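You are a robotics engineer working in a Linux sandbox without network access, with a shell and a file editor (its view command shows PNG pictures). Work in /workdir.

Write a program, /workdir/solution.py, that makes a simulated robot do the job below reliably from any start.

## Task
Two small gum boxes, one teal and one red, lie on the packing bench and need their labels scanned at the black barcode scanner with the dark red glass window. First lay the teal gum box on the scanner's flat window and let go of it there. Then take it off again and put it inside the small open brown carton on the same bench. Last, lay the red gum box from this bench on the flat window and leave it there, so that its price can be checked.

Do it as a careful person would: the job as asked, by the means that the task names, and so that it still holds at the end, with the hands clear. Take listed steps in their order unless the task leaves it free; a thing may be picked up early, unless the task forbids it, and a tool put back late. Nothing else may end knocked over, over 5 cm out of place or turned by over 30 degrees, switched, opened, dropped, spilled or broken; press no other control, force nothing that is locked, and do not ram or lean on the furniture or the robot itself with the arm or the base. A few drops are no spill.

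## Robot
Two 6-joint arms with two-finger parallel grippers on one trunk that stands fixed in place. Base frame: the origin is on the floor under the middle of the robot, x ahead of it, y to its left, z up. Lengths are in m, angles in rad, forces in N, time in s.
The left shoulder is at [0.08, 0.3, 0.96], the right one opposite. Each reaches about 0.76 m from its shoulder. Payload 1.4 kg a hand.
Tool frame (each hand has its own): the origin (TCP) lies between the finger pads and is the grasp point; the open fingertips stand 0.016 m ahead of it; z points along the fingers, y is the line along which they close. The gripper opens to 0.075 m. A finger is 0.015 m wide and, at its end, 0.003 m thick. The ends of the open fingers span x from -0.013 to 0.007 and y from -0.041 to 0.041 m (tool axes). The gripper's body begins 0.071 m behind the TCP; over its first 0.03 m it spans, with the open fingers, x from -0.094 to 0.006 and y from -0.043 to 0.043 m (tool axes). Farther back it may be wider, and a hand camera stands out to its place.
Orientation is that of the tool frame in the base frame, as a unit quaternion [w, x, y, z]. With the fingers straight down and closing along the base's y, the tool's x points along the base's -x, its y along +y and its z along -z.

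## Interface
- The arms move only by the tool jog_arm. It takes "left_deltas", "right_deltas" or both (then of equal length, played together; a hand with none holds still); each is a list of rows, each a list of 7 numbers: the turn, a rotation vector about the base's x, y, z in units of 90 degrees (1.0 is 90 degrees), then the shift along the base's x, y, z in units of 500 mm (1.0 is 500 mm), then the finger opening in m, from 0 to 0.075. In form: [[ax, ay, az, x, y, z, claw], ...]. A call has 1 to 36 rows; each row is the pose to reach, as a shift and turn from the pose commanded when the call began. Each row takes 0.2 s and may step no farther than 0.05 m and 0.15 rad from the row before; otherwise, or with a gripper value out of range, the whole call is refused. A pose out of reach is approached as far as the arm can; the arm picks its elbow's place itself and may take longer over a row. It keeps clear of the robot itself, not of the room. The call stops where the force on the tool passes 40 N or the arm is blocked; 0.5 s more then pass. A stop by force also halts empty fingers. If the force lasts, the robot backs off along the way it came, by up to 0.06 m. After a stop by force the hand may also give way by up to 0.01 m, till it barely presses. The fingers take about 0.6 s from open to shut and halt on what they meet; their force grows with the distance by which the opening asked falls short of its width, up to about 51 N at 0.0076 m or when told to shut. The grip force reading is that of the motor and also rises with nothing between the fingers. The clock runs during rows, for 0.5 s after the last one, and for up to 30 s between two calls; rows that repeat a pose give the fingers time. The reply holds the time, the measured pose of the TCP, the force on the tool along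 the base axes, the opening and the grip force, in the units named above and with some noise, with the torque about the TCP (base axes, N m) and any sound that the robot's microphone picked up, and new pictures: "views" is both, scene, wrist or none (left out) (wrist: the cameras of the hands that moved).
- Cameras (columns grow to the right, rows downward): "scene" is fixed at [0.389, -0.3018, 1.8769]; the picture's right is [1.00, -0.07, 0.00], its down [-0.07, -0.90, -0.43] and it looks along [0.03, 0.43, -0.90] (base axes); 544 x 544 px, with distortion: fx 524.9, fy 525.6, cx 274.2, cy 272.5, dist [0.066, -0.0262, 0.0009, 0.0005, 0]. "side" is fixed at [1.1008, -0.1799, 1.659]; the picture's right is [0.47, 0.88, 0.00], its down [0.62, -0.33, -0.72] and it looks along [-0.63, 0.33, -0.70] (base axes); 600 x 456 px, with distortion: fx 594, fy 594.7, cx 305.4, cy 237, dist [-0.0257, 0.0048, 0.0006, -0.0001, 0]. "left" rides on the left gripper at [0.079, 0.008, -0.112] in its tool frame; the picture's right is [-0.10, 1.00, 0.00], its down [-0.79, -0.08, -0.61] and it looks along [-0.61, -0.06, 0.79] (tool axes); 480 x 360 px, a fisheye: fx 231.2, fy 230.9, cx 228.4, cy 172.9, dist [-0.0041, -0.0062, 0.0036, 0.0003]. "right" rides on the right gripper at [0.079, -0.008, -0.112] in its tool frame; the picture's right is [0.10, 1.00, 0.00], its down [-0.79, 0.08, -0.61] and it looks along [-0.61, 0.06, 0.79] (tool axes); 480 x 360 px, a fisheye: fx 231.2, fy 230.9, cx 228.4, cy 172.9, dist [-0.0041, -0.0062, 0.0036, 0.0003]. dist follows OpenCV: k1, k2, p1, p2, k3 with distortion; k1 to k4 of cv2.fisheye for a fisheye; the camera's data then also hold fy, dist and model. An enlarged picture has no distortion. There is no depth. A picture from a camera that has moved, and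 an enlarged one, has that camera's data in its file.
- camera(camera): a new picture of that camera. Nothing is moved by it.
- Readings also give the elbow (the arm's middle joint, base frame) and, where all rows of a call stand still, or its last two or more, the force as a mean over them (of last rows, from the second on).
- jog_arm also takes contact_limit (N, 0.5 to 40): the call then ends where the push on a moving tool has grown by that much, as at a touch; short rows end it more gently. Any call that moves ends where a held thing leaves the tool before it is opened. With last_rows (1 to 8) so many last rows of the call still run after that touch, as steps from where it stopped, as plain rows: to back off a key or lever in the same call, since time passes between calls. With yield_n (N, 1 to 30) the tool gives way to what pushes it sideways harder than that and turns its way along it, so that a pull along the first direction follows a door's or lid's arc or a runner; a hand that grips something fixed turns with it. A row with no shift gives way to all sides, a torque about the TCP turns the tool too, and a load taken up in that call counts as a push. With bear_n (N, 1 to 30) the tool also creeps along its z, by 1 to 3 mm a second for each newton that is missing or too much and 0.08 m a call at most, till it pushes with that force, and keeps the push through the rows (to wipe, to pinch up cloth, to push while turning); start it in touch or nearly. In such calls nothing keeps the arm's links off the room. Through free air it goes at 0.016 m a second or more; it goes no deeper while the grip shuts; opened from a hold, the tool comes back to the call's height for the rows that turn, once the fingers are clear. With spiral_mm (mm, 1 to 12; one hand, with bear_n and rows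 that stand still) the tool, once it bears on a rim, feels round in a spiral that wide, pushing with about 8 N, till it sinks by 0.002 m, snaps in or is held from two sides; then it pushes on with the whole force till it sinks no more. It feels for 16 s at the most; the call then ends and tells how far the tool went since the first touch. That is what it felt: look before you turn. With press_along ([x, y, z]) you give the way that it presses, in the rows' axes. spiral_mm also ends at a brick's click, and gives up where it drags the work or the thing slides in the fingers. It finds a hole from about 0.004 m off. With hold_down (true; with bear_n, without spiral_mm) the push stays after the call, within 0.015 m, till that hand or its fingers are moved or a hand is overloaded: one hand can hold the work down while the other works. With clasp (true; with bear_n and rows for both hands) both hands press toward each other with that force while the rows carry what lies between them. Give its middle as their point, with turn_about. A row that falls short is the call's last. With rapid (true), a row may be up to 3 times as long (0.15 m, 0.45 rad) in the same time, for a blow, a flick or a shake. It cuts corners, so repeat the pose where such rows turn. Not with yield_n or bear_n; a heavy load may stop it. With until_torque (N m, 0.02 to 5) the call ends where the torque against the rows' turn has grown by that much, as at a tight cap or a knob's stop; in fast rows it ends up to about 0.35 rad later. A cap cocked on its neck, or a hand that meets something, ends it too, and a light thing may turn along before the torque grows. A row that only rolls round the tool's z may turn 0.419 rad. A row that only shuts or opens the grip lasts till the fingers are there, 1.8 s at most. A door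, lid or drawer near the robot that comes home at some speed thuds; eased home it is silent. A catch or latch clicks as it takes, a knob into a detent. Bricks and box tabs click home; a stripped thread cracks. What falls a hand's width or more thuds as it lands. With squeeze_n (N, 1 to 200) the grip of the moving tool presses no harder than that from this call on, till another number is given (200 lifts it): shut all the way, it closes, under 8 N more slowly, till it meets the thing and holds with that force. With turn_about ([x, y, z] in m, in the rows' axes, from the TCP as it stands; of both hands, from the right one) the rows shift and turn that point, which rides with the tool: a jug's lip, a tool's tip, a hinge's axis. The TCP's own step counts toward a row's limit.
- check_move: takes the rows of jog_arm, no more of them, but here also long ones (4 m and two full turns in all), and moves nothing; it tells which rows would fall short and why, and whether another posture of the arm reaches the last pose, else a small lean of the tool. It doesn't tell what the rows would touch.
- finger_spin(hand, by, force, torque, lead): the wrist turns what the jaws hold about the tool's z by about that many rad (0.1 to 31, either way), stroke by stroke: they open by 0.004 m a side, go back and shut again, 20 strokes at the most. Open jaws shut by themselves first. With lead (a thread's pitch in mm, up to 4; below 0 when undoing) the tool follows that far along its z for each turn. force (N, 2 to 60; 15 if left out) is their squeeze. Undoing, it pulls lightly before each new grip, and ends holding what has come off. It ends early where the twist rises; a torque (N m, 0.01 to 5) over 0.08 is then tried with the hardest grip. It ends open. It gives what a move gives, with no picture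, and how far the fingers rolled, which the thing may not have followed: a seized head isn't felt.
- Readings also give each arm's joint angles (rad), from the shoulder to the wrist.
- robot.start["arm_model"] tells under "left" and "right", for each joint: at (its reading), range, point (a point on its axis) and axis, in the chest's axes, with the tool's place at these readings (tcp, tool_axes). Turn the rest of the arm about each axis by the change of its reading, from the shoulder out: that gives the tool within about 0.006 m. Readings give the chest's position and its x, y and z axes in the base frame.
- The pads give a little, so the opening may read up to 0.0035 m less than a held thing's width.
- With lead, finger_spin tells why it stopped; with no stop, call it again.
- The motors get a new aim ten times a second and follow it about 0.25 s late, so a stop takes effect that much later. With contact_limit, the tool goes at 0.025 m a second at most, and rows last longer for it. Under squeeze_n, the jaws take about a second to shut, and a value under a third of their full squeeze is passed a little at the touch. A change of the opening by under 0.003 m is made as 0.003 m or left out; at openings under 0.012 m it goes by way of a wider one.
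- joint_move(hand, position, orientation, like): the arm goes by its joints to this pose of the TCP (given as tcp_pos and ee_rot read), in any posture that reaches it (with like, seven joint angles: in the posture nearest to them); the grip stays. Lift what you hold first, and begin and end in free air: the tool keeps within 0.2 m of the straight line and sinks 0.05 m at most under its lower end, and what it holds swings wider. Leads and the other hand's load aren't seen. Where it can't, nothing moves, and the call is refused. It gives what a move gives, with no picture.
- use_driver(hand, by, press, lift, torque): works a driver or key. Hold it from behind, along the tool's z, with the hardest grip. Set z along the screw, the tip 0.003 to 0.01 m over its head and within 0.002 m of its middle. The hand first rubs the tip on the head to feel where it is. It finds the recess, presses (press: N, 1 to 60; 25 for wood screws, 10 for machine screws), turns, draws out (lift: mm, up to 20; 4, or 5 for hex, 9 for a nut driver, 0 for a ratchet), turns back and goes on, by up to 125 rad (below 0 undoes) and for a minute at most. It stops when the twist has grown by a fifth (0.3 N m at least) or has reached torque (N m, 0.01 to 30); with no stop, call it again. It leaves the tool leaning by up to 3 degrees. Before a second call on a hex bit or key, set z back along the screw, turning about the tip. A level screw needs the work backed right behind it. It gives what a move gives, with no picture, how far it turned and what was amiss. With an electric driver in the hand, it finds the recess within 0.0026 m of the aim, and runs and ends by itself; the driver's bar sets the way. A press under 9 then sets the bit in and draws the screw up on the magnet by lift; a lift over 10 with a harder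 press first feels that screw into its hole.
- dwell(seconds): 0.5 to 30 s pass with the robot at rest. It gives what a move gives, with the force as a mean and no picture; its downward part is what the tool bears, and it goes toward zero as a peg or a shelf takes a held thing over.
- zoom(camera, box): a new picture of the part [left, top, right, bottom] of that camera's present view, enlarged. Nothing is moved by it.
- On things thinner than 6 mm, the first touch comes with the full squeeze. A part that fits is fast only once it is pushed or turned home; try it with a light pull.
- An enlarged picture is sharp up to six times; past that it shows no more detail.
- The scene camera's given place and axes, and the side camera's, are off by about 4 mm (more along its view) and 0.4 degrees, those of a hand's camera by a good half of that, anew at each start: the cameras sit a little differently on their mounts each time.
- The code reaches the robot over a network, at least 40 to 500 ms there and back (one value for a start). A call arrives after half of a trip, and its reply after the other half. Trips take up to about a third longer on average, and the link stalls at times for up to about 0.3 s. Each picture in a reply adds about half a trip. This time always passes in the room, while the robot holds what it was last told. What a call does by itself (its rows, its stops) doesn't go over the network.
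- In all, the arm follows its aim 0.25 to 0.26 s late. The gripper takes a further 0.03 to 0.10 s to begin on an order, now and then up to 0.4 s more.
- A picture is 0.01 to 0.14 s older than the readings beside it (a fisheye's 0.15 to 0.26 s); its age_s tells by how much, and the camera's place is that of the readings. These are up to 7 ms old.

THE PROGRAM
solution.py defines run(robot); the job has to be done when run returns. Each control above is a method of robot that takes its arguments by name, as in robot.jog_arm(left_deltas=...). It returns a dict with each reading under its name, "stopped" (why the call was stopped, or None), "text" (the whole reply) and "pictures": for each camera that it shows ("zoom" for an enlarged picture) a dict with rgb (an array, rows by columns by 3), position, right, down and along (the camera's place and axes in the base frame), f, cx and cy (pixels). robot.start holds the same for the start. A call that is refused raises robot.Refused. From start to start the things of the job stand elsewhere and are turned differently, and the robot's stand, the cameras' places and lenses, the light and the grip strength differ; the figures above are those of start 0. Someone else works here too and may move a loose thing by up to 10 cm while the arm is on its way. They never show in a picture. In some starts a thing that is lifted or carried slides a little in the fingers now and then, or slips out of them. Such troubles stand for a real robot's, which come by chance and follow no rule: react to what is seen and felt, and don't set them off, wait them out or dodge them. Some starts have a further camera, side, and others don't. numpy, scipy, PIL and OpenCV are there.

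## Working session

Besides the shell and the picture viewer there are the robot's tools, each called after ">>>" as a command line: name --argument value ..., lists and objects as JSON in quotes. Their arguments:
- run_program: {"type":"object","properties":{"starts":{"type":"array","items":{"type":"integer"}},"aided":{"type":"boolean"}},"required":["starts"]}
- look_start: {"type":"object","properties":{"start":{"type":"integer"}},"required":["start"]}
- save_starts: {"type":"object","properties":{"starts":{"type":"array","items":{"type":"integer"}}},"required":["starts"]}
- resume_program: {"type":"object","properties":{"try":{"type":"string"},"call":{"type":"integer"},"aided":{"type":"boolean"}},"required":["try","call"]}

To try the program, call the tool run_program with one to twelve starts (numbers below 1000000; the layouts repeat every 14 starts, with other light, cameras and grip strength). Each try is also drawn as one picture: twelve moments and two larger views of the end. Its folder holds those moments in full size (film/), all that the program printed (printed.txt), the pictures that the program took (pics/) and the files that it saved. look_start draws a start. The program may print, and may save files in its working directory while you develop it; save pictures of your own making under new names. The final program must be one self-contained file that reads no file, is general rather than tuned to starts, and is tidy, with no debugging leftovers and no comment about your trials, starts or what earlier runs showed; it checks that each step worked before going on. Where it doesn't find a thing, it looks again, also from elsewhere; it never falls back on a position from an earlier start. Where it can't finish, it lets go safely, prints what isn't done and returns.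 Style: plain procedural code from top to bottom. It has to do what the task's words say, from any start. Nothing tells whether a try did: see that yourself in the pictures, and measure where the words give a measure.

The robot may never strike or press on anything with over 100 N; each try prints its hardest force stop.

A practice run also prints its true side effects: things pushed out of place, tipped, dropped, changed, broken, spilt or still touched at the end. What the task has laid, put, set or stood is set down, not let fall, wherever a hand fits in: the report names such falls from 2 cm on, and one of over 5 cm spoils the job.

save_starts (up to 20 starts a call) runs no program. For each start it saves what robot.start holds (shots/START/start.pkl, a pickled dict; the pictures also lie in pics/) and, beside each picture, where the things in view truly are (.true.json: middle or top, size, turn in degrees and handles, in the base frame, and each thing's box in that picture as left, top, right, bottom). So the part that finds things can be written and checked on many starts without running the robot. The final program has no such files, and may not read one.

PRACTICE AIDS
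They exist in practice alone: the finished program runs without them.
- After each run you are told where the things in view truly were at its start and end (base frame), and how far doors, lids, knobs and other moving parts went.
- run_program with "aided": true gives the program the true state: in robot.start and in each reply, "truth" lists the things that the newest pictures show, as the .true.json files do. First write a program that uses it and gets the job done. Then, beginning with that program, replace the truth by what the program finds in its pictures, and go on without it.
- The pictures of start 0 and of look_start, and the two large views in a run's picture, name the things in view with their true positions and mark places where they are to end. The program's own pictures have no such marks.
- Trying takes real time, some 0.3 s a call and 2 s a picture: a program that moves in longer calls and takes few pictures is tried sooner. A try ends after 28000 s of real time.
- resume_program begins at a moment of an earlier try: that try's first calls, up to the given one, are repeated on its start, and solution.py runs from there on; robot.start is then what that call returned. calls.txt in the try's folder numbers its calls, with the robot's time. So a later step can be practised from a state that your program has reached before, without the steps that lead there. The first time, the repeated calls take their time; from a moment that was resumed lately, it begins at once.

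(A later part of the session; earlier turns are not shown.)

```bash
cd /workdir; cat dev/parts/32_fit.py dev/parts/34_find.py
```

```text
# ---------------------------------------------------------------- fitting outlines

def find_rectangles(picture, z, size, weights, count):
    """The level rectangles of this size at height z whose four sides best follow edges in the picture."""
    step, half, middle = 0.0025, 220, np.array([0.58, 0.0])
    flat = lattice(np.arange(-half, half), np.arange(-half, half)).reshape(2 * half, 2 * half, 2) * step
    pixels = project(picture, np.dstack([middle + flat, np.full(flat.shape[:2], z)]))
    plan = sample(tones(picture) * np.float32(weights), pixels)
    a, b = np.rint(np.array(size[:2]) / 2 / step).astype(int)
    found = []
    for yaw in np.radians(np.arange(0, 180, 4)):
        where = flat @ turn(2, yaw)[:2, :2].T
        turned = sample(plan, where[..., ::-1] / step + half)
        across, along = (np.tanh(np.linalg.norm(cv2.Sobel(turned, -1, 1 - k, k), axis=-1) / 4) for k in (0, 1))
        long = cv2.dilate(cv2.blur(across - 0.7 * along, (1, 2 * a - 3)), np.ones((1, 3)))
        short = cv2.dilate(cv2.blur(along - 0.7 * across, (2 * b - 3, 1)), np.ones((3, 1)))
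        sides = np.array([np.roll(long, b, 1), np.roll(long, -b, 1), np.roll(short, a, 0), np.roll(short, -a, 0)])
        score = (sides.mean(0) + sides.min(0)) / 2
        peaks = (score == cv2.dilate(score, np.ones((7, 7)))) & (score > 0.15)
        found += [(value, *(middle + xy), yaw) for value, xy in zip(score[peaks], where[peaks])]
    best = []
    for _, x, y, yaw in sorted(found, reverse=True):
        pos = np.array([x, y, z])
        if (len(best) < count and SEARCH_X[0] < x < SEARCH_X[1] and abs(y) < SEARCH_Y
                and all(np.linalg.norm(pos - other["pos"]) > 0.012 for other in best)):
            best.append({"pos": pos, "yaw": yaw, "size": size})
    return best


def visible_edges(size, eye):
    """The edges of a box that are seen from eye, both in the box's own axes."""
    half = np.array(size) / 2
    edges = []
    for axis in range(3):
        i, j = (axis + 1) % 3, (axis + 2) % 3
        for a, b in lattice((-1, 1), (-1, 1)):
            if a * eye[i] > half[i] or b * eye[j] > half[j]:
                ends = np.zeros((2, 3))
                ends[:, axis], ends[:, i], ends[:, j] = (-1, 1), a, b
                edges.append(ends * half)
    return np.array(edges)


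def rim_edges(size, z):
    corners = np.array([[-1, -1, 0], [1, -1, 0], [1, 1, 0], [-1, 1, 0]]) * [size[0] / 2, size[1] / 2, 0] + z * UP
    return np.stack([corners, np.roll(corners, 1, 0)], 1)


def fit_edges(picture, edges, pos, rot, spread, weights):
    """Shift and turn a set of edges until they lie on edges in the picture.

    spread tells how far off the pose may be, in m along and rad about the base's axes.
    Gives the pose and the share of the edges that the picture bears out."""
    random = np.random.default_rng(0)
    image = tones(picture) * np.float32(weights)
    pieces = np.concatenate([np.linspace(a, b, 6 * max(3, int(np.linalg.norm(b - a) / 0.02)) + 2)[1:-1]
                             for a, b in edges]).reshape(-1, 6, 3)
    spread, change, support = np.array(spread), np.zeros(6), 0.0

    def pixels_at(delta):
        return project(picture, pos + delta[:3] + pieces @ (Rotation.from_rotvec(delta[3:]).as_matrix() @ rot).T)

    for scale in (1.0, 0.4, 0.15):
        pixels = pixels_at(change)
        tangent = pixels[:, -1] - pixels[:, 0]
        normal = tangent[:, ::-1] * (1, -1) / (np.linalg.norm(tangent, axis=1, keepdims=True) + 1e-9)
        slopes = np.stack([((pixels_at(change + delta).mean(1) - pixels.mean(1)) * normal).sum(1) * 100
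                           for delta in np.diag(spread) / 100])
        weight = np.sqrt(np.linalg.norm(tangent, axis=1)) * in_view(picture, pixels).all(1)
        if np.count_nonzero(weight) < 6:
            return pos, rot, 0.0
        weight /= weight.sum()
        reach = int(min(3 * scale * np.linalg.norm(slopes, axis=0).max() + 6, 200))
        offsets = np.arange(-reach - 1, reach + 2)
        lines = pixels[:, :, None] + normal[:, None, None] * offsets[:, None]
        profile = sample(cv2.GaussianBlur(image, (0, 0), 0.8), lines.reshape(-1, len(offsets), 2))
        jump = np.tanh(np.linalg.norm(profile[:, 2:] - profile[:, :-2], axis=-1))
        jump = jump.reshape(len(pieces), 6, -1).mean(1)
        tries = random.normal(0, scale, (4000, 6))
        for blur in np.geomspace(max(reach / 14, 1.0), 0.6, 9):
            table = cv2.GaussianBlur(cv2.dilate(jump, np.ones((1, 2 * int(blur) + 1))), (0, 0), blur, sigmaY=0.01)
            at = np.stack(np.broadcast_arrays(tries @ slopes + reach, np.arange(len(pieces))), -1)
            score = sample(table, at) @ weight - 0.006 * ((tries + change / spread) ** 2).sum(1)
            elite = tries[np.argsort(-score)[:80]]
            jitter = (elite[random.integers(80, size=2000)] - elite[random.integers(80, size=2000)]) * 0.5
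            tries = np.vstack([elite, elite[random.integers(80, size=2000)] + jitter])
        change = change + elite[0] * spread
        at = np.stack([elite[0] @ slopes + reach, np.arange(len(pieces))], -1)
        support = sample(cv2.dilate(jump, np.ones((1, 3))), at[None])[0] @ weight
    return pos + change[:3], Rotation.from_rotvec(change[3:]).as_matrix() @ rot, support


def fit_level(picture, thing, edges, weights, slack=0.004):
    """Refine the place and turn of a thing that stands level."""
    spread = [slack, slack, 1e-5, 1e-5, 1e-5, 2 * slack / thing["size"][0]]
    pos, rot, support = fit_edges(picture, edges, thing["pos"], turn(2, thing["yaw"]), spread, weights)
    return {**thing, "pos": pos, "yaw": np.arctan2(rot[1, 0], rot[0, 0]), "support": support}


def patch(picture, thing, xs, ys, z=0.0):
    """The tones at points on a level patch given in a thing's own axes."""
    points = thing["pos"] + lattice(xs, ys, (z,)) @ turn(2, thing["yaw"]).T
    return sample(tones(picture), project(picture, points)[None])[0]


# ---------------------------------------------------------------- finding the things

def bench_tone(picture):
    """The tone of the bare bench, which fills most of the space between the hands."""
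    pixels = project(picture, lattice(np.linspace(0.33, 0.67, 30), np.linspace(-0.17, 0.27, 30), (BENCH_Z,)))
    seen = sample(tones(picture), pixels[None])[0]
    if in_view(picture, pixels).any():
        seen = seen[in_view(picture, pixels)]
    return np.median(seen[seen[:, 0] >= np.percentile(seen[:, 0], 30)], 0)


def ring(picture, thing, grow):
    """The tones along a thing's outline, grown by some length."""
    x, y = np.array(thing["size"][:2]) / 2 + grow
    return np.vstack([patch(picture, thing, (-x, x), np.linspace(-y, y, 12)),
                      patch(picture, thing, np.linspace(-x, x, 12), (-y, y))])


def wooden(relative):
    """Whether tones, taken relative to the bench's, could be wood or card."""
    return (np.abs(relative[..., 1]) < 0.15) & (np.abs(relative[..., 2]) < 0.17) & (relative[..., 0] > -0.9)


def find_scanner(picture):
    """The flat glass: a dark red or gleaming rectangle in a black frame. Its x axis points at the tower."""
    wood = bench_tone(picture)
    for glass in find_rectangles(picture, GLASS_Z, GLASS, BY_SHADE, 15):
        frame, pane = ring(picture, glass, 0.01), ring(picture, glass, -0.015)
        black = (frame[:, 0] < wood[0] - 0.15) & (frame[:, 2] > wood[2] + 0.1)
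        lit = pane - np.median(frame, 0)
        if black.mean() > 0.7 and ((lit[:, 1] > 0.1) | (lit[:, 0] > 0.4)).mean() > 0.7:
            glass["yaw"] = wrap(glass["yaw"], np.pi / 2)
            return fit_level(picture, glass, rim_edges(GLASS, 0.0), BY_SHADE)
    return None


def carton_edges(eye):
    """The carton's rim and what is seen of its foot from eye, in its own axes from the middle of its mouth."""
    edges = []
    for axis, side in ((0, -1), (0, 1), (1, -1), (1, 1)):
        outside = side * eye[axis] > CARTON[axis] / 2
        ends = np.zeros((2, 3))
        ends[:, axis] = side * (CARTON[axis] / 2 - (0 if outside else CARTON_WALL))
        ends[:, 1 - axis] = np.array([-1, 1]) * (CARTON[1 - axis] / 2 - CARTON_WALL)
        edges.append(ends)
        foot = ends * np.where(np.arange(3) == axis, 1, 0.45) - CARTON[2] * UP
        through = foot + (eye - foot) * CARTON[2] / (eye[2] + CARTON[2])
        if outside or (np.abs(through[:, :2]) < np.array(CARTON[:2]) / 2).all():
            edges.append(foot)
    return np.array(edges)


def seen_from(picture, thing):
    return (picture["position"] - thing["pos"]) @ turn(2, thing["yaw"])


def find_carton(picture):
    """The carton, by its mouth: a rectangle of the right size with shaded brown card inside."""
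    wood, fits = bench_tone(picture), []
    for mouth in find_rectangles(picture, BENCH_Z + CARTON[2], np.array(CARTON) - CARTON_WALL, BY_SHADE, 8):
        inside = ring(picture, mouth, -0.012) - wood
        brown = (np.abs(inside[:, 1] - 0.1) < 0.2) & (np.abs(inside[:, 2]) < 0.17)
        if brown.mean() > 0.7 and np.median(inside[:, 0]) < -0.15 and len(fits) < 4:
            for quarter in (0, np.pi / 2):
                guess = {**mouth, "yaw": mouth["yaw"] + quarter, "size": CARTON}
                fits.append(fit_level(picture, guess, carton_edges(seen_from(picture, guess)), BY_SHADE, 0.006))
    best = max(fits, key=lambda fit: fit["support"], default=None)
    return best if best and best["support"] > 0.45 else None


def carton_is_filled(picture, carton):
    """Whether something that is not brown shows through the carton's mouth."""
    inside = patch(picture, carton, *(np.linspace(-0.075, 0.075, 40),) * 2)
    off = inside - np.median(inside, 0)
    return (off[:, 2] > 0.15).mean() > 0.02


def scanner_deck(scanner):
    return {**scanner, "pos": scanner["pos"] + 0.03 * heading(scanner["yaw"]), "size": (0.25, 0.2)}


def place_under(world, point):
    """The name and the height of what bears a box at this point."""
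    if inset(scanner_deck(world["scanner"]), point) > 0:
        return "scanner", GLASS_Z
    if inset(world["carton"], point) > 0:
        return "carton", BENCH_Z + CARTON_WALL
    return "bench", BENCH_Z


def tint_of(picture, pos, rot, size):
    """How red (above 0) or teal (below 0) a box's coloured end is beside its white part."""
    image, half, long = tones(picture), np.array(size) / 2, int(np.argmax(size))
    eye = (picture["position"] - pos) @ rot
    tint = 0.0
    for axis in set(range(3)) - {long}:
        if abs(eye[axis]) - half[axis] > 0.12 * np.linalg.norm(eye):
            bands = []
            for low, high in ((-0.9, -0.35), (-0.17, 0.17), (0.35, 0.9)):
                spans = [np.linspace(-0.7, 0.7, 7)] * 3
                spans[long], spans[axis] = np.linspace(low, high, 7), (np.sign(eye[axis]),)
                pixels = project(picture, pos + (lattice(*spans) * half) @ rot.T)
                bands.append(np.median(sample(image, pixels[None])[0, :, 1]))
            tint = max(tint, bands[0] + bands[2] - 2 * bands[1], key=abs)
    return tint


def find_boxes(picture, world, sizes):
    """The gum boxes in a picture, the surest first, resting in one of the ways that sizes give."""
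    wood, found = bench_tone(picture), []
    for size in sizes:
        for top in find_rectangles(picture, BENCH_Z + size[2], size, BY_COLOUR, 8):
            place, floor = place_under(world, along_sight(picture, top["pos"], GLASS_Z + size[2]))
            if place != "scanner":
                place, floor = place_under(world, top["pos"])
            box = {**top, "pos": along_sight(picture, top["pos"], floor + size[2]) - size[2] / 2 * UP}
            box = fit_level(picture, box, visible_edges(size, seen_from(picture, box)), BY_COLOUR, 0.003)
            face = patch(picture, box, *(np.linspace(-0.42, 0.42, 9) * side for side in size[:2]), size[2] / 2) - wood
            printed = (face[:, 2] > 0.1) & (face[:, 0] > -0.7)
            pale = printed & (face[:, 0] > -0.3) & (np.abs(face[:, 1] + 0.1) < 0.25)
            around = ring(picture, box, 0.016) - wood
            alone = wooden(around) | (around[:, 0] < -0.2) | (place != "bench")
            if (box["support"] > 0.66 and printed.mean() > 0.7 and alone.mean() > 0.7
                    and (pale.mean() > 0.25 or size[2] > size[0])):
                found.append({**box, "tint": tint_of(picture, box["pos"], turn(2, box["yaw"]), size)})
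    boxes = []
    for box in sorted(found, key=lambda box: -box["support"] - 0.04 * (box["size"] == GUM)):
        if all(inset(other, box["pos"]) < -0.01 for other in boxes):
            boxes.append(box)
    return boxes


def map_bench(picture, world):
    """Floor plans of the bench where it is seen to be bare, and of the other things that stand on it."""
    def shadow(thing, top, grow):
        corners = footprint(thing, grow)
        return np.vstack([along_sight(picture, corners * (1, 1, 0) + z * UP, BENCH_Z) for z in (BENCH_Z, top)])

    def opened(mask, width):
        return cv2.morphologyEx(mask.astype(np.uint8), cv2.MORPH_OPEN, np.ones((width, width), np.uint8)) > 0

    points = plan_points(BENCH_Z)
    pixels = project(picture, points)
    plan, seen = sample(tones(picture), pixels) - bench_tone(picture), in_view(picture, pixels)
    boxes = plan_mask(*(shadow(box, box["pos"][2] + box["size"][2] / 2, 0.01) for box in world["boxes"].values()))
    fixed = plan_mask(shadow(world["carton"], BENCH_Z + CARTON[2], 0.008),
                      shadow(scanner_deck(world["scanner"]), GLASS_Z, 0.008))
    wood = wooden(plan) & seen & ~fixed
    plain = opened(wood & (plan[..., 0] > -0.45) & (plan[..., 2] - plan[..., 1] < 0.1), 5)
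    _, labels, stats, _ = cv2.connectedComponentsWithStats(plain.astype(np.uint8))
    top = points[labels == 1 + stats[1:, cv2.CC_STAT_AREA].argmax()]
    within = (points[..., :2] > top[:, :2].min(0) + 0.015).all(-1)
    other = opened(within & ~wood & ~fixed & ~boxes, 3)
    count, labels = cv2.connectedComponents(other.astype(np.uint8))
    rough = cv2.morphologyEx(plan, cv2.MORPH_GRADIENT, np.ones((3, 3), np.uint8)) @ np.float32(BY_COLOUR) > 2.2
    clutter = other & ((np.bincount(labels[rough], minlength=count) > 12)[labels] | ~seen)
    clutter = ~opened(~clutter, 7)
    return plan_mask(top) & ~clutter & ~fixed, clutter
```

```bash
cd /workdir; cat dev/parts/40_kin.py dev/parts/50_plan.py
```

```text
# ---------------------------------------------------------------- the arms

def arm_geometry(start, hand):
    """Link lengths and joint ranges: swing, shoulder, elbow, wrist pitch, wrist bend, roll."""
    model = start["arm_model"][hand]
    point = np.array(model["point"]) + start["chest position"]
    roll_axis = np.array(model["axis"][6])
    wrist = point[6] + roll_axis * ((point[5] - point[6]) @ roll_axis)
    return {"base": np.array([point[0][0], point[0][1], point[1][2]]),
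            "offset": np.hypot(*(point[1] - point[0])[:2]),
            "upper": np.linalg.norm(point[3] - point[1]),
            "fore": np.linalg.norm(point[4] - point[3]),
            "palm": np.linalg.norm(wrist - point[4]),
            "wrist": np.array(model["tool_axes"]) @ (wrist - model["tcp"] - start["chest position"]),
            "low": np.array([-1.6, -0.7, -1.0, -1.29, -1.53, -2.05]),
            "high": np.array([1.6, 2.05, 2.8, 1.77, 1.53, 2.05]),
            "side": 1.0 if hand == "left" else -1.0}


def tool_rotation(yaw, tilt, lean=0.0):
    """Fingers that point down, tilted forward toward yaw and leaning sideways."""
    return turn(2, yaw) @ turn(0, lean) @ turn(1, np.pi - np.asarray(tilt))


def mirrored(arm, pose):
    x, y, z, yaw, tilt = pose
    return np.array([x, y * arm["side"], z]), tool_rotation(yaw * arm["side"], tilt)


def solve_joints(arm, pos, rot):
    """Joint angles for tool poses, and how far the arm is from being stretched (m)."""
    wrist = pos + rot @ arm["wrist"] - arm["base"]
    swing = np.arctan2(wrist[..., 1], wrist[..., 0])
    local = turn(2, -swing) @ rot
    pitch = np.arctan2(local[..., 0, 2], local[..., 2, 2]) % (2 * np.pi)
    bend = -np.arcsin(np.clip(local[..., 1, 2], -1, 1))
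    roll = np.arctan2(local[..., 1, 0], local[..., 1, 1])
    ahead = np.hypot(wrist[..., 0], wrist[..., 1]) - arm["offset"] - arm["palm"] * np.sin(pitch)
    above = wrist[..., 2] - arm["palm"] * np.cos(pitch)
    span, upper, fore = np.hypot(ahead, above), arm["upper"], arm["fore"]
    elbow = np.arccos(np.clip((span ** 2 - upper ** 2 - fore ** 2) / (2 * upper * fore), -1, 1))
    shoulder = np.arctan2(ahead, above) - np.arctan2(fore * np.sin(elbow), upper + fore * np.cos(elbow))
    return np.stack([swing, shoulder, elbow, pitch - shoulder - elbow, bend, roll], -1), upper + fore - span


def arm_pose(arm, joints):
    """Tool position and rotation for joint angles, and a chain of points through the arm's links."""
    swing = turn(2, joints[..., 0])
    chain = [arm["base"] + arm["offset"] * swing[..., 0]]
    for i, link in enumerate(("upper", "fore", "palm")):
        frame = swing @ turn(1, joints[..., 1:i + 2].sum(-1))
        root = chain[-1]
        chain += [root + part * arm[link] * frame[..., 2] for part in (0.25, 0.5, 0.75, 1.0)]
    rot = frame @ turn(0, joints[..., 4]) @ turn(2, joints[..., 5])
    pos = chain[-1] - rot @ arm["wrist"]
    chain.append(chain[-1] - 0.07 * frame[..., 0])
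    return pos, rot, np.stack(chain, -2)


def joint_room(arm, joints):
    return np.minimum(joints - arm["low"], arm["high"] - joints).min(-1)


def swings_up(arm, pos, rot, height):
    """Whether the tool has to lean outward to be raised by height."""
    joints, spare = solve_joints(arm, pos + height * UP, rot)
    return (spare < 0.02) | (joint_room(arm, joints) < 0.1)


def raised(arm, pos, rot, height, swing):
    """The pose straight above; with swing, turned as if the whole arm rose about the shoulder."""
    out = pos - arm["base"]
    azimuth = np.arctan2(out[..., 1], out[..., 0])
    angle = swing * 1.1 * height / np.hypot(out[..., 0], out[..., 1])
    return pos + np.multiply.outer(height, UP), turn(2, azimuth) @ turn(1, -angle) @ turn(2, -azimuth) @ rot


def above(arm, pose, height):
    return raised(arm, *pose, height, swings_up(arm, *pose, height))


def hand_shape(opening):
    """Balls (x, y, z, radius) in the tool frame that cover fingers, body and camera."""
    balls = []
    for side in (-1, 1):
        for part in (0.0, 0.25, 0.5, 0.75, 1.0):
            back, thick, z = -0.013 - 0.075 * part, 0.003 + 0.027 * part, 0.016 - 0.069 * part
            for x in np.linspace(back, 0.007, 2 + int(part * 5)):
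                balls.append([x, side * (opening / 2 + thick), z, 0.0])
        balls += [[x, side * (opening / 2 + 0.03), -0.075, 0.0] for x in np.linspace(-0.088, 0.007, 4)]
    balls += [[x, y, z, 0.004] for x, y, z in lattice((-0.09, 0.003), (-0.04, -0.013, 0.013, 0.04), (-0.075,))]
    balls += [[-0.044, 0.0, z, 0.035] for z in (-0.11, -0.14)]
    balls += [[x, 0.0, -0.12, 0.01] for x in np.linspace(0.0, 0.07, 6)]
    balls += [[0.086, y, -0.1215, 0.014] for y in (-0.008, 0.008)]
    return np.array(balls)


def box_shape(size):
    """Points along the lower edges of a box, from its middle."""
    x, y, z = np.array(size) / 2
    return lattice(np.linspace(-x, x, 6), (-y, y), (-z,))


# ---------------------------------------------------------------- planning

def obstacles(world, without=None):
    """Everything that stands on the bench, as (top height, distance on the floor plan) layers."""
    scanner, carton = world["scanner"], world["carton"]
    trunk = {"pos": np.zeros(3), "yaw": 0.0}
    walls = plan_mask(footprint(carton, -0.001)) & ~plan_mask(footprint(carton, -0.001 - CELL))
    layers = [(GLASS_Z, plan_mask(outline(scanner, (-0.093, 0.16), (-0.1, 0.1)),
                                  outline(trunk, (-0.2, 0.185), (-0.43, 0.43)))),
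              (BENCH_Z + 0.07, world["clutter"]),
              (BENCH_Z + CARTON[2], walls),
              (BENCH_Z + 0.35, plan_mask(outline(scanner, (0.095, 0.17), (-0.1, 0.1)),
                                         outline(scanner, (0.0, 0.4), (-0.5, -0.125)),
                                         outline(scanner, (0.0, 0.4), (0.125, 0.5))))]
    for colour, box in world["boxes"].items():
        if colour != without:
            layers.append((box["pos"][2] + box["size"][2] / 2, plan_mask(footprint(box))))
    return [(top, distance_to(mask)) for top, mask in layers]


def gaps(layers, points):
    """The distance from each point to the bench or to the nearest thing on it."""
    i, j = cells(points)
    z = points[..., 2]
    gap = z - BENCH_Z
    for top, distance in layers:
        gap = np.minimum(gap, np.hypot(distance[i, j], np.maximum(z - top, 0)))
    return gap


def clearance(layers, arm, joints, opening, load=None, floor=None):
    """The least gap round the arm, the hand and a held box (points in the tool frame).

    With floor, the fingertips and the box may come down to that height."""
    pos, rot, chain = arm_pose(arm, joints)
    balls = hand_shape(opening)
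    points = pos[:, None] + balls[:, :3] @ rot.transpose(0, 2, 1)
    radius, low = balls[:, 3], balls[:, 2] > -0.01
    if load is not None:
        points = np.concatenate([points, pos[:, None] + load @ rot.transpose(0, 2, 1)], 1)
        radius = np.pad(radius, (0, load.shape[-2]))
        low = np.pad(low, (0, load.shape[-2]), constant_values=True)
    if floor is not None:
        points[:, low, 2] = np.maximum(points[:, low, 2], floor + 0.025)
    return np.minimum((gaps(layers, points) - radius).min(1), gaps(layers, chain[:, 3:]).min(1) - 0.04)


def shortfall(value, wanted, unit, least):
    """A cost that grows as value falls below wanted, and is infinite below least."""
    return np.where(value < least, np.inf, (np.maximum(wanted - value, 0) / unit) ** 2)


def grip_pose(place, size, tilt, setback):
    """The tool's pose on a box at a place (x, y, z, yaw, lean): just under its top, set back toward the hand."""
    middle, yaw, lean = place[..., :3], place[..., 3], place[..., 4]
    height = size[2] / 2 - GRIP_DEPTH + 0.02 * np.abs(lean)
    pos = middle - np.asarray(setback)[..., None] * heading(yaw) + np.multiply.outer(height, UP)
    return pos, tool_rotation(yaw, tilt, lean)


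def held_shape(size, tilt, setback):
    """The lower edges of a held box in the tool frame."""
    pos, rot = grip_pose(np.zeros(5), size, tilt, setback)
    return (box_shape(size) - pos[..., None, :]) @ rot


def rise_for(name):
    """How far above a place the hand begins to come straight down."""
    return CARTON[2] + 0.025 if name == "carton" else HOVER


def opening_for(name, size):
    return size[1] + PLAY if name == "carton" else WIDE_OPEN


def grip_costs(layers, arm, name, places, size):
    """The cost of coming down on a box at each place, for each tilt and setback."""
    index, tilt, setback = lattice(np.arange(len(places)), TILTS, SETBACKS).T
    pos, rot = grip_pose(places[index.astype(int)], size, tilt, setback)
    joints, spare = solve_joints(arm, pos, rot)
    cost = (shortfall(spare, 0.025, 0.011, 0.001) + shortfall(joint_room(arm, joints), 0.35, 0.2, 0.12)
            + 0.2 * joints[:, 4] ** 2 + 0.1 * joints[:, 5] ** 2)
    rise, gap = rise_for(name), np.ones(len(cost))
    swing = swings_up(arm, pos, rot, rise)
    for height in np.linspace(0, rise, 1 + round(rise / 0.025)):
        k = np.flatnonzero(np.isfinite(cost) & (gap > 0))
        if len(k):
            joints, _ = solve_joints(arm, *raised(arm, pos[k], rot[k], height, swing[k]))
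            load, floor = held_shape(size, tilt[k], setback[k]), places[0, 2] - size[2] / 2
            gap[k] = np.minimum(gap[k], clearance(layers, arm, joints, opening_for(name, size), load, floor))
    return (cost + shortfall(gap, 0.025, 0.008, 0.004)).reshape(len(places), len(TILTS), len(SETBACKS))


def pick_places(box):
    """The ways to take a box: from either end, if need be a little askew or leaning, and the cost of each."""
    end, skew, lean = lattice((0, np.pi), SKEWS, LEANS).T
    places = np.column_stack([np.tile(box["pos"], (len(end), 1)), box["yaw"] + end + skew, lean])
    return places, (skew / 0.15) ** 2 + (lean / 0.1) ** 2


def goal_places(world, goal, size):
    """The places that count as on the scanner's glass or in the carton, and the cost of each."""
    thing = world[goal]
    if goal == "scanner":
        step, yaws, floor = 0.005, np.radians(np.arange(-40, 41, 5)), GLASS_Z
    else:
        step, yaws, floor = 0.01, thing["yaw"] + np.radians(np.arange(0, 360, 10)), BENCH_Z + CARTON_WALL
    x, y, yaw = lattice(np.arange(-0.06, 0.061, step), np.arange(-0.06, 0.061, step), yaws).T
    middle = thing["pos"] + np.stack([x, y, 0 * x], -1) @ turn(2, thing["yaw"]).T
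    places = np.column_stack([middle[:, :2], 0 * x + floor + size[2] / 2, yaw, 0 * x])
    room = inset(thing, middle[:, None] + box_shape(size) @ turn(2, -yaw)).min(1)
    return places[room > 0], shortfall(room[room > 0], 0.022, 0.007, 0.0)


def bench_places(world, layers, size):
    """Free places on the bench for a box on its way, each from both ends in turn, and the cost of each."""
    x, y, yaw = lattice(np.arange(0.3, 0.7, 0.02), np.arange(-0.4, 0.41, 0.02), np.radians(np.arange(0, 180, 15))).T
    places = np.column_stack([x, y, 0 * x + BENCH_Z + size[2] / 2, yaw, 0 * x])
    i, j = cells(places[:, None, :3] + box_shape(size) @ turn(2, -yaw))
    room = distance_to(~world["bench"] | plan_mask(footprint(world["carton"])))[i, j].min(1)
    for _, distance in layers:
        room = np.minimum(room, distance[i, j].min(1))
    places, room = np.repeat(places[room > 0.025], 2, 0), np.repeat(room[room > 0.025], 2)
    places[1::2, 3] += np.pi
    return places, shortfall(room, 0.06, 0.04, 0.0)


def carry_costs():
    """The cost of each tilt at the pick, tilt at the put and setback; unequal tilts set the box down on an edge."""
    change = np.abs(TILTS[:, None] - TILTS)
    return shortfall(-change, 0.0, np.radians(9), -np.radians(23))[:, :, None] + (SETBACKS / 0.027) ** 6


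def cheapest(hand, picks, pick_cost, target, puts, put_cost):
    """One hand's best pair of pick and put, as a plan."""
    total = pick_cost.min(0)[:, None] + carry_costs() + put_cost.min(0, initial=np.inf)
    if np.isinf(total.min()):
        return {"cost": np.inf}
    before, after, setback = np.unravel_index(total.argmin(), total.shape)
    return {"cost": total.min(), "hand": hand, "target": target, "setback": SETBACKS[setback],
            "pick": picks[pick_cost[:, before, setback].argmin()], "pick_tilt": TILTS[before],
            "put": puts[put_cost[:, after, setback].argmin()], "put_tilt": TILTS[after]}


def offset_at(state, hand, name):
    """How far a hand's readings lie from the fixed cameras' figures at a place, as far as that is known."""
    return state["offset"].get((hand, name), 0.6 * state["offset"].get((hand, "bench"), np.zeros(3)))


def arm_as_seen(state, hand, name):
    """The arm in the fixed cameras' figures."""
    arm = state["arms"][hand]
    return {**arm, "base": arm["base"] - offset_at(state, hand, name)}


def plan_transfer(state, world, colour, goal):
    """The next pick and place that brings a box to its goal: straight there, or by way of the bench."""
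    box = world["boxes"][colour]
    size, layers, source = box["size"], obstacles(world, without=colour), place_under(world, box["pos"])[0]

    def costs(name, places, extra):
        return {hand: grip_costs(layers, arm_as_seen(state, hand, name), name, places, size) + extra[:, None, None]
                for hand in HANDS}

    picks, extra = pick_places(box)
    pick_cost = costs(source, picks, extra)
    goals, extra = goal_places(world, goal, size)
    goal_cost = costs(goal, goals, extra)
    plans = [cheapest(hand, picks, pick_cost[hand], goal, goals, goal_cost[hand]) for hand in HANDS]

    if min(plan["cost"] for plan in plans) > DETOUR_COST + 1:
        spots, extra = bench_places(world, layers, size)
        spot_cost = costs("bench", spots, 0 * extra)
        onward = np.min([(spot_cost[hand] + (carry_costs() + goal_cost[hand].min(0)).min(1)).min((1, 2))
                         for hand in HANDS], 0)
        onward = np.repeat(onward.reshape(-1, 2).min(1), 2)
        way = sum(np.linalg.norm(spots[:, :2] - thing["pos"][:2], axis=1) for thing in (box, world[goal]))
        detour = (DETOUR_COST + extra + 1.5 * way + onward)[:, None, None]
        plans += [cheapest(hand, picks, pick_cost[hand], "bench", spots, spot_cost[hand] + detour) for hand in HANDS]
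    best = min(plans, key=lambda plan: plan["cost"])
    return {**best, "colour": colour, "source": source, "size": size} if np.isfinite(best["cost"]) else None


def joint_path(waypoints):
    """Closely spaced joint angles through the waypoints."""
    path = [waypoints[0]]
    for start, end in zip(waypoints, waypoints[1:]):
        path.extend(np.linspace(start, end, 2 + int(np.abs(end - start).max() / 0.03))[1:])


def plan_travel(layers, arm, start, end, opening, load):
    """The lowest way between two tool poses (up, across, down) that keeps well clear, as joint angles or None."""
    ends = np.array([solve_joints(arm, *pose)[0] for pose in (start, end)])
    end_gaps = clearance(layers, arm, ends, opening, load)
    best, least_lack = None, np.inf
    heights = lattice(np.arange(0, 0.19, 0.03), np.arange(0, 0.19, 0.03))
    for lifts in heights[np.argsort(heights.sum(1) + heights.max(1) / 10)]:
        tops = np.array([solve_joints(arm, *above(arm, pose, lift))[0] for pose, lift in zip((start, end), lifts)])
        path = joint_path([ends[0], *tops, ends[1]])
        gap = clearance(layers, arm, path, opening, load)
        from_ends = np.linalg.norm(arm_pose(arm, path)[0][:, None] - [start[0], end[0]], axis=-1)
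        lack = (np.minimum((end_gaps + 0.3 * from_ends).min(1), 0.04) - gap).max()
        possible = (joint_room(arm, tops) >= np.minimum(joint_room(arm, ends), 0)).all()
        if possible and gap.min() > min(end_gaps.min() - 0.003, 0.008) and lack < least_lack - 0.002:
            best, least_lack = path, lack
            if lack < 0.003:
                break
    return best
```

```bash
cd /workdir; cat dev/parts/60_move.py dev/parts/70_survey.py dev/parts/80_job.py; cat dev/debug.py dev/lib.py
```

```text
# ---------------------------------------------------------------- moving

def read_pose(reply, hand):
    w, x, y, z = reply[hand + "_ee_rot"]
    return np.array(reply[hand + "_tcp_pos"]), Rotation.from_quat([x, y, z, w]).as_matrix()


def jog(robot, state, hand, poses, **options):
    """Send the hand through the poses. Tells whether it went all the way."""
    while poses:
        origin, frame = state["aim"][hand]
        rows = [[*(Rotation.from_matrix(rot @ frame.T).as_rotvec() / (np.pi / 2)), *((pos - origin) / 0.5),
                 state["opening"][hand]] for pos, rot in poses[:30]]
        state["reply"] = robot.jog_arm(**{hand + "_deltas": np.array(rows).tolist()}, **options)
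        if state["reply"]["stopped"]:
            print(f"The {hand} hand stopped: {state['reply']['stopped']}")
            state["aim"][hand] = read_pose(state["reply"], hand)
            return False
        state["aim"][hand], poses = poses[len(rows) - 1], poses[30:]
    return True


def set_fingers(robot, state, hand, opening):
    state["opening"][hand] = opening
    return jog(robot, state, hand, [state["aim"][hand]] * 3, squeeze_n=SQUEEZE)


def holding(state, hand):
    reply = state["reply"]
    return state["opening"][hand] == 0 and reply[hand + "_grip_width"] > 0.008 and reply[hand + "_finger_force"] > 4


def straight(robot, state, hand, pos, rot, stride=0.012):
    """Move the aim in a straight line to a nearby pose."""
    origin, frame = state["aim"][hand]
    twist = Rotation.from_matrix(rot @ frame.T).as_rotvec()
    count = 1 + int(max(np.linalg.norm(pos - origin) / stride, np.linalg.norm(twist) / 0.05))
    poses = [(origin + (pos - origin) * part, Rotation.from_rotvec(twist * part).as_matrix() @ frame)
             for part in np.arange(1, count + 1) / count]
    return jog(robot, state, hand, poses + poses[-1:])


def travel(robot, state, hand, layers, end, load=None):
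    """Go round or over the obstacles to a pose, starting and stopping softly."""
    arm, offset = state["arms"][hand], offset_at(state, hand, "bench")
    ends = [(pos - offset, rot) for pos, rot in (state["aim"][hand], end)]
    joints = plan_travel(layers, arm_as_seen(state, hand, "bench"), *ends, WIDE_OPEN if load is None else GUM[1], load)
    if joints is None:
        print(f"No clear way for the {hand} hand.")
        return False
    pos, rot, _ = arm_pose(arm, joints)
    angles = Rotation.from_matrix(rot[1:] @ rot[:-1].transpose(0, 2, 1)).magnitude()
    steps = np.maximum(np.linalg.norm(np.diff(pos, axis=0), axis=1) / 0.03, angles / 0.095)
    along = np.concatenate([[0], np.cumsum(steps + 1e-9)])
    count = int(np.ceil(along[-1])) + 2
    speed = np.minimum(np.minimum(np.arange(1, count + 1), np.arange(count, 0, -1)) / 3, 1)
    marks = np.cumsum(speed) / speed.sum() * along[-1]
    pos, rot, _ = arm_pose(arm, np.stack([np.interp(marks, along, column) for column in joints.T], -1))
    return jog(robot, state, hand, list(zip(pos, rot)))


def settle(robot, state, hand, pos, rot):
    """Bring the hand's reading to pos, although friction leaves it short of its aim. Gives what is still missing."""
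    aim = pos
    for _ in range(4):
        moved = straight(robot, state, hand, aim, rot)
        miss = pos - read_pose(state["reply"], hand)[0]
        if not moved or not 0.003 < np.abs(miss).max() < 0.02:
            break
        aim = pos + np.clip(aim + miss - pos, -0.018, 0.018)
    return miss


def park(robot, state, hand, layers):
    """Lift the empty hand above everything on the bench and take it out of the cameras' way."""
    arm, (pos, _) = state["arms"][hand], state["aim"][hand]
    if pos[2] < BENCH_Z + CARTON[2] + 0.04:
        straight(robot, state, hand, *above(arm, state["aim"][hand], BENCH_Z + CARTON[2] + 0.05 - pos[2]), 0.02)
    state["opening"][hand] = WIDE_OPEN
    return travel(robot, state, hand, layers, mirrored(arm, PARKED)) or travel(robot, state, hand, [], mirrored(arm, PARKED))


# ---------------------------------------------------------------- looking

def take(robot, camera):
    return robot.camera(camera=camera)["pictures"][camera]


def pictures_from_all_sides(robot, state, world):
    """Yield a picture of each fixed camera, and then pictures that the hands take over the bench."""
    for camera in ("scene", "side"):
        if camera in robot.start["pictures"]:
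            yield take(robot, camera)
    for pose in LOOKOUTS:
        for hand, arm in state["arms"].items():
            layers = obstacles(world) if "bench" in world else []
            picture = take(robot, hand) if travel(robot, state, hand, layers, mirrored(arm, pose)) else None
            park(robot, state, hand, layers)
            if picture:
                yield picture


def name_boxes(found, known):
    """Tell teal from red by the tint and, since glare can wash that out, by where each was last."""
    def redness(box):
        return box["tint"] + sum(0.3 * REDNESS[colour] for colour, last in known.items()
                                 if np.linalg.norm(box["pos"] - last["pos"]) < 0.035)

    if len(found) > 1:
        return dict(zip(("teal", "red"), sorted(found[:2], key=redness)))
    return {"red" if redness(box) > 0 else "teal": box for box in found}


def survey(robot, state, world, colour):
    """Bring the world up to date, looking from more sides until the box of this colour is found."""
    known, pictures, searched, found, carton = world["boxes"], [], 0, [], None
    for picture in pictures_from_all_sides(robot, state, world):
        pictures.append(picture)
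        carton = carton or find_carton(picture)
        world["carton"] = carton or world["carton"]
        world["scanner"] = world["scanner"] or find_scanner(picture)
        if not (world["carton"] and world["scanner"]):
            continue
        for box in (box for picture in pictures[searched:] for box in find_boxes(picture, world, LYING)):
            if all(np.linalg.norm(box["pos"] - other["pos"]) > 0.035 for other in found):
                found.append(box)
        searched = len(pictures)
        hidden = [{**box, "tint": REDNESS[name], "certain": False} for name, box in known.items()
                  if (box.get("certain") or inset(world["carton"], box["pos"]) > 0)
                  and all(np.linalg.norm(box["pos"] - other["pos"]) > 0.035 for other in found)]
        world["boxes"] = name_boxes(found + hidden, known)
        world["bench"], world["clutter"] = map_bench(pictures[0], world)
        if colour in world["boxes"]:
            return True
    return False


def close_look(robot, state, hand, thing):
    """Fit a box or the carton in the hand's picture, and give it where the hand's readings will meet it.

    The wrist truly stands a few degrees off its readings, so a level thing seems to slant by as much."""
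    picture, tcp = take(robot, hand), read_pose(state["reply"], hand)[0]
    eye, size = seen_from(picture, thing), thing["size"]
    edges, weights = (carton_edges(eye), BY_SHADE) if size == CARTON else (visible_edges(size, eye), BY_COLOUR)
    pos, rot, support = fit_edges(picture, edges, thing["pos"], turn(2, thing["yaw"]),
                                  (0.012, 0.012, 0.007, 0.05, 0.05, 0.07), weights)
    yaw = np.arctan2(rot[1, 0] - rot[0, 1], rot[0, 0] + rot[1, 1])
    slant = rot @ turn(2, -yaw)
    pos, tint = tcp + (pos - tcp) @ slant, tint_of(picture, pos, rot, size)
    return {"pos": pos, "yaw": thing["yaw"] + wrap(yaw - thing["yaw"]), "size": size, "slant": slant,
            "support": support, "tint": tint, "shift": np.linalg.norm(pos - thing["pos"])}


# ---------------------------------------------------------------- picking and putting

def viewing_pose(arm, name, place, pose):
    """The pose above a grip from which the hand's camera sees the box; at the scanner it also draws back."""
    pos, rot = above(arm, pose, rise_for(name))
    return pos - (0.025 if name == "scanner" else 0.0) * heading(place[3]), rot


def take_aim(robot, state, world, plan):
    """Bring the open hand over the box and line it up by its camera. Gives the grip's pose, or None."""
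    hand, colour, source, size = plan["hand"], plan["colour"], plan["source"], plan["size"]
    arm, box = state["arms"][hand], world["boxes"][colour]
    place = plan["pick"] + (*offset_at(state, hand, source), 0, 0)
    pose = grip_pose(place, size, plan["pick_tilt"], plan["setback"])
    state["opening"][hand] = opening_for(source, size)
    if not travel(robot, state, hand, obstacles(world), viewing_pose(arm, source, place, pose)):
        return None

    # A poor or distant fit means that the box has been moved, unless the fixed cameras still see it here.
    confirmed = np.linalg.norm(box["pos"] - state["doubted"]) < 0.01
    least_support, most_shift = (0.5, 0.05) if confirmed else (0.72, 0.02)
    seen = {**box, "pos": place[:3]}
    for _ in range(2):
        seen = close_look(robot, state, hand, seen)
        if seen["support"] < least_support or seen["shift"] > most_shift:
            print(f"The {colour} box is not where it was seen.")
            state["doubted"] = box["pos"]
            return None
        if seen["support"] > 0.72 and seen["tint"] * REDNESS[colour] < -0.25:
            print(f"This is not the {colour} box.")
            world["boxes"] = {other: {**box, "certain": True} for other in REDNESS if other != colour}
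            return None
        place = np.array([*seen["pos"], plan["pick"][3] + seen["yaw"] - box["yaw"], plan["pick"][4]])
        pos, rot = grip_pose(place, size, plan["pick_tilt"], plan["setback"])
        pose = pos, seen["slant"] @ rot
        if not straight(robot, state, hand, *viewing_pose(arm, source, place, pose)):
            return None
    state["offset"][hand, source] = seen["pos"] - box["pos"]
    state["slant"][hand] = rot.T @ pose[1]
    return pose


def pick(robot, state, world, plan):
    """Take up the box. Tells whether it hangs in the fingers."""
    hand, colour, source = plan["hand"], plan["colour"], plan["source"]
    pose = take_aim(robot, state, world, plan)
    if pose is None:
        return False
    over = above(state["arms"][hand], pose, rise_for(source))
    if not straight(robot, state, hand, *over) or np.linalg.norm(settle(robot, state, hand, *pose)) > 0.009:
        print(f"The fingers don't get round the {colour} box.")
        return False
    set_fingers(robot, state, hand, 0.0)
    if not (holding(state, hand) and GUM[2] - 0.006 < state["reply"][hand + "_grip_width"] < GUM[1] + 0.008):
        print(f"The fingers missed the {colour} box.")
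        set_fingers(robot, state, hand, opening_for(source, plan["size"]))
        return False
    return straight(robot, state, hand, *over) and holding(state, hand)


def lower(robot, state, hand, steps):
    """Lower a held box by feel until it is borne, then take the pressure off it. Tells whether it is borne."""
    heights = [read_pose(state["reply"], hand)[0][2]]
    while holding(state, hand) and len(heights) <= steps:
        aim, rot = state["aim"][hand]
        aim = aim - 0.004 * UP
        if not straight(robot, state, hand, aim, rot):
            break
        heights.append(read_pose(state["reply"], hand)[0][2])
        lag = heights[-1] - aim[2]
        if len(heights) > 3 and heights[-4] - heights[-1] < 0.003 and lag > 0.012:
            return straight(robot, state, hand, aim + (lag - 0.004) * UP, rot) and holding(state, hand)
    return False


def put(robot, state, world, plan, name, place, tilt):
    """Carry the held box to a place, set it down and let go. Tells whether it was set down there."""
    hand, colour, size = plan["hand"], plan["colour"], plan["size"]
    arm, offset, rise = state["arms"][hand], offset_at(state, hand, name), rise_for(name)
    pos, rot = grip_pose(place, size, tilt, plan["setback"])
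    rot = rot @ state["slant"][hand]
    load = held_shape(size, plan["pick_tilt"], plan["setback"])
    if not travel(robot, state, hand, obstacles(world, without=colour), above(arm, (pos + offset, rot), rise), load):
        return False

    if name == "carton":
        seen = close_look(robot, state, hand, {**world["carton"], "pos": world["carton"]["pos"] + offset})
        if seen["support"] < 0.55 or seen["shift"] > 0.04:
            print("The carton is not where it was seen.")
            return False
        offset = state["offset"][hand, name] = seen["pos"] - world["carton"]["pos"]
        straight(robot, state, hand, *above(arm, (pos + offset, rot), rise))
    pose = pos + offset, rot
    if holding(state, hand):
        settle(robot, state, hand, pose[0] + 0.02 * UP, rot)
    if not lower(robot, state, hand, 18) or read_pose(state["reply"], hand)[0][2] > pose[0][2] + 0.035:
        print(f"The {colour} box did not come to rest where it should.")
        straight(robot, state, hand, *above(arm, pose, rise))
        return False

    set_fingers(robot, state, hand, opening_for(name, size))
    straight(robot, state, hand, *above(arm, pose, rise))
    straight(robot, state, hand, *viewing_pose(arm, name, place, pose))
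    seen = close_look(robot, state, hand, {"pos": place[:3] + offset, "yaw": place[3], "size": size})
    certain = seen["support"] > (0.4 if name == "carton" else 0.72)
    world["boxes"][colour] = {**seen, "pos": np.append((seen["pos"] - offset)[:2], place[2]), "certain": certain}
    return True


def let_go_safely(robot, state, hand):
    """Set down whatever the hand still holds, straight below it."""
    if holding(state, hand):
        lower(robot, state, hand, 50)
        set_fingers(robot, state, hand, GUM[1] + PLAY)


def transfer(robot, state, world, plan):
    """One pick and place, ending with the hand empty and parked. Tells whether the box was set down as planned."""
    hand = plan["hand"]
    done = (pick(robot, state, world, plan)
            and put(robot, state, world, plan, plan["target"], plan["put"], plan["put_tilt"]))
    if holding(state, hand):
        put(robot, state, world, plan, plan["source"], plan["pick"] * (1, 1, 1, 1, 0), plan["pick_tilt"])
    let_go_safely(robot, state, hand)
    park(robot, state, hand, obstacles(world))
    return done


# ---------------------------------------------------------------- the job

def at_goal(world, colour, goal):
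    """Whether a box lies wholly on the scanner's glass, or in the carton."""
    box = world["boxes"][colour]
    return inset(world[goal], footprint(box) if goal == "scanner" else box["pos"]).min() > -0.003


def do_step(robot, state, world, colour, goal):
    """Bring a box to its goal, and see that it lies there."""
    set_down = False
    for attempt in range(ATTEMPTS + 1):
        if (attempt or colour not in world["boxes"]) and not survey(robot, state, world, colour):
            print(f"The {colour} box, the scanner or the carton is not to be found.")
            continue
        if set_down and at_goal(world, colour, goal):
            return True
        plan = plan_transfer(state, world, colour, goal)
        if plan is None:
            print(f"Neither hand can take the {colour} box to the {goal}.")
            if attempt: return False
        elif attempt < ATTEMPTS:
            set_down = transfer(robot, state, world, plan) and plan["target"] == goal
    return False


def run(robot):
    start = robot.start
    state = {"arms": {hand: arm_geometry(start, hand) for hand in HANDS},
             "aim": {hand: read_pose(start, hand) for hand in HANDS},
             "opening": {hand: WIDE_OPEN for hand in HANDS},
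             "offset": {}, "slant": {}, "doubted": np.zeros(3), "reply": start}
    world = {"scanner": None, "carton": None, "boxes": {}}
    for hand in HANDS:
        park(robot, state, hand, [])
    for number, (colour, goal) in enumerate(STEPS):
        if not do_step(robot, state, world, colour, goal):
            print("Not done:", ", ".join(f"{colour} box to the {goal}" for colour, goal in STEPS[number:]))
            return
        print(f"The {colour} box lies {'on' if goal == 'scanner' else 'in'} the {goal}.")


# ================= development tail (not part of the final program)
import pickle as _pk, time as _time
np.set_printoptions(precision=3, suppress=True, linewidth=220)
_LOG = []
import builtins as _b
_F = open('dbg.txt', 'w')
def print(*a):
    _b.print(*a, file=_F, flush=True)
    if a and str(a[0])[:1].isupper() and not str(a[0]).startswith(('SURVEY', 'PLAN')): _b.print(*a)
_T = {"truth": []}
def _mm(v): return np.rint(np.asarray(v) * 1000).astype(int)
def _box(b): return None if b is None else f"{_mm(b['pos'])} {np.degrees(wrap(b['yaw'])):.0f} h{b['size'][-1]} s{b.get('support', 0):.2f} t{b.get('tint', 0):.2f}" + (f" slant {np.degrees(Rotation.from_matrix(b['slant']).as_rotvec()).round(1)}" if 'slant' in b else '') + (' laid' if b.get('certain') else '')
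def _tr(): return ' | '.join(f"{t['name'][:3]} {_mm(t.get('centre', t.get('top')))} {t['yaw']:.0f}/{t.get('tilt', 0):.0f}" for t in _T['truth'] if t['name'] in ('gum box', 'order carton'))
def _wrap(name, after):
    f = globals()[name]
    def g(*a, **k):
        r = f(*a, **k); after(r, *a, **k); return r
    globals()[name] = g
def take(robot, camera):
    r = robot.camera(camera=camera); _T['truth'] = r.get('truth', [])
    _LOG.append({'cam': camera, 'pic': r['pictures'][camera], 'truth': _T['truth'], 't': r.get('t')})
    return r['pictures'][camera]
def _a_jog(r, robot, state, hand, poses, **k):
    rep = state['reply']; p, R = read_pose(rep, hand); a, A = state['aim'][hand]
    print(f"      t={rep['t']:.0f} {hand[0]} n={len(poses)} aim {_mm(a)} err {_mm(p - a)} z {p[2]*1000:.1f} rot {np.degrees(Rotation.from_matrix(R @ A.T).as_rotvec()).round(0)} F {np.round(rep[hand + '_ft_force'])} w {rep[hand + '_grip_width']*1000:.1f} f {rep[hand + '_finger_force']:.0f}" + (' TEXT ' + rep['text'][:300].replace('\n', ' / ') if rep['stopped'] or 'reach' in rep['text'] or 'sound' in rep['text'] or 'heard' in rep['text'] else ''))
_wrap('jog', _a_jog)
_wrap('survey', lambda r, robot, state, world, colour: print(f"SURVEY #{len(_LOG)-1}", r, *(f"\n   {k}: {_box(v)}" for k, v in (('scanner', world['scanner']), ('carton', world['carton']), *world['boxes'].items())), '\n   truth', _tr()))
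_wrap('plan_transfer', lambda p, *a: print('PLAN', p and f"{p['colour']} {p['hand']} {p['source']}->{p['target']} cost {p['cost']:.1f} s {p['setback']} pick {np.degrees(wrap(p['pick'][3])):.0f}/{np.degrees(p['pick_tilt']):.0f} lean {np.degrees(p['pick'][4]):.0f} put {_mm(p['put'][:3])} {np.degrees(wrap(p['put'][3])):.0f}/{np.degrees(p['put_tilt']):.0f}"))
def _a_look(r, robot, state, hand, thing):
    tcp = read_pose(state['reply'], hand)[0]
    _LOG[-1].setdefault('looks', []).append((tcp, thing, r))
    print(f"   LOOK #{len(_LOG)-1} {_box(r)} shift {_mm(r['pos'] - thing['pos'])} {np.degrees(wrap(r['yaw'] - thing['yaw'])):.0f}  truth {_tr()}")
_wrap('close_look', _a_look)
for _n in ('pick', 'lower', 'put'): _wrap(_n, lambda r, *a, _n=_n: print('  ', _n.upper(), r))
_run = run
def run(robot):
    try: _run(robot)
    finally: _pk.dump(_LOG, open('log.pkl', 'wb'))
import glob,pickle,json,time,os,sys
for f in sorted(glob.glob('/workdir/dev/parts/*.py')): exec(compile(open(f).read(),f,'exec'))
exec(open('/workdir/dev/truthworld.py').read())
np.set_printoptions(precision=3,suppress=True,linewidth=200)
def load(i):
    d=pickle.load(open(f'/workdir/shots/{i}/start.pkl','rb'))
    seen={}
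    for c in d['pictures']:
        for t in json.load(open(f'/workdir/shots/{i}/pics/000_{c}.true.json'))['things']:
            seen[(t['name'],tuple(t.get('centre',t.get('top',[0]))))]=t
    T=list(seen.values())
    g=sorted([t for t in T if t['name']=='gum box'],key=lambda t:t['centre'][0])
    return d,truth_world(g+[t for t in T if t['name']!='gum box'])
def montage(ims,n,path='/workdir/pics/a.png'):
    H=max(i.shape[0] for i in ims);W=max(i.shape[1] for i in ims)
    m=np.zeros((H*((len(ims)+n-1)//n),W*n,3),np.uint8)
    for k,i in enumerate(ims): m[k//n*H:k//n*H+i.shape[0],k%n*W:k%n*W+i.shape[1]]=i
    cv2.imwrite(path,m[...,::-1])
def label(im,s):
    im=np.ascontiguousarray(im);cv2.putText(im,str(s),(3,14),0,0.5,(0,0,0),3);cv2.putText(im,str(s),(3,14),0,0.5,(255,255,0),1);return im
```

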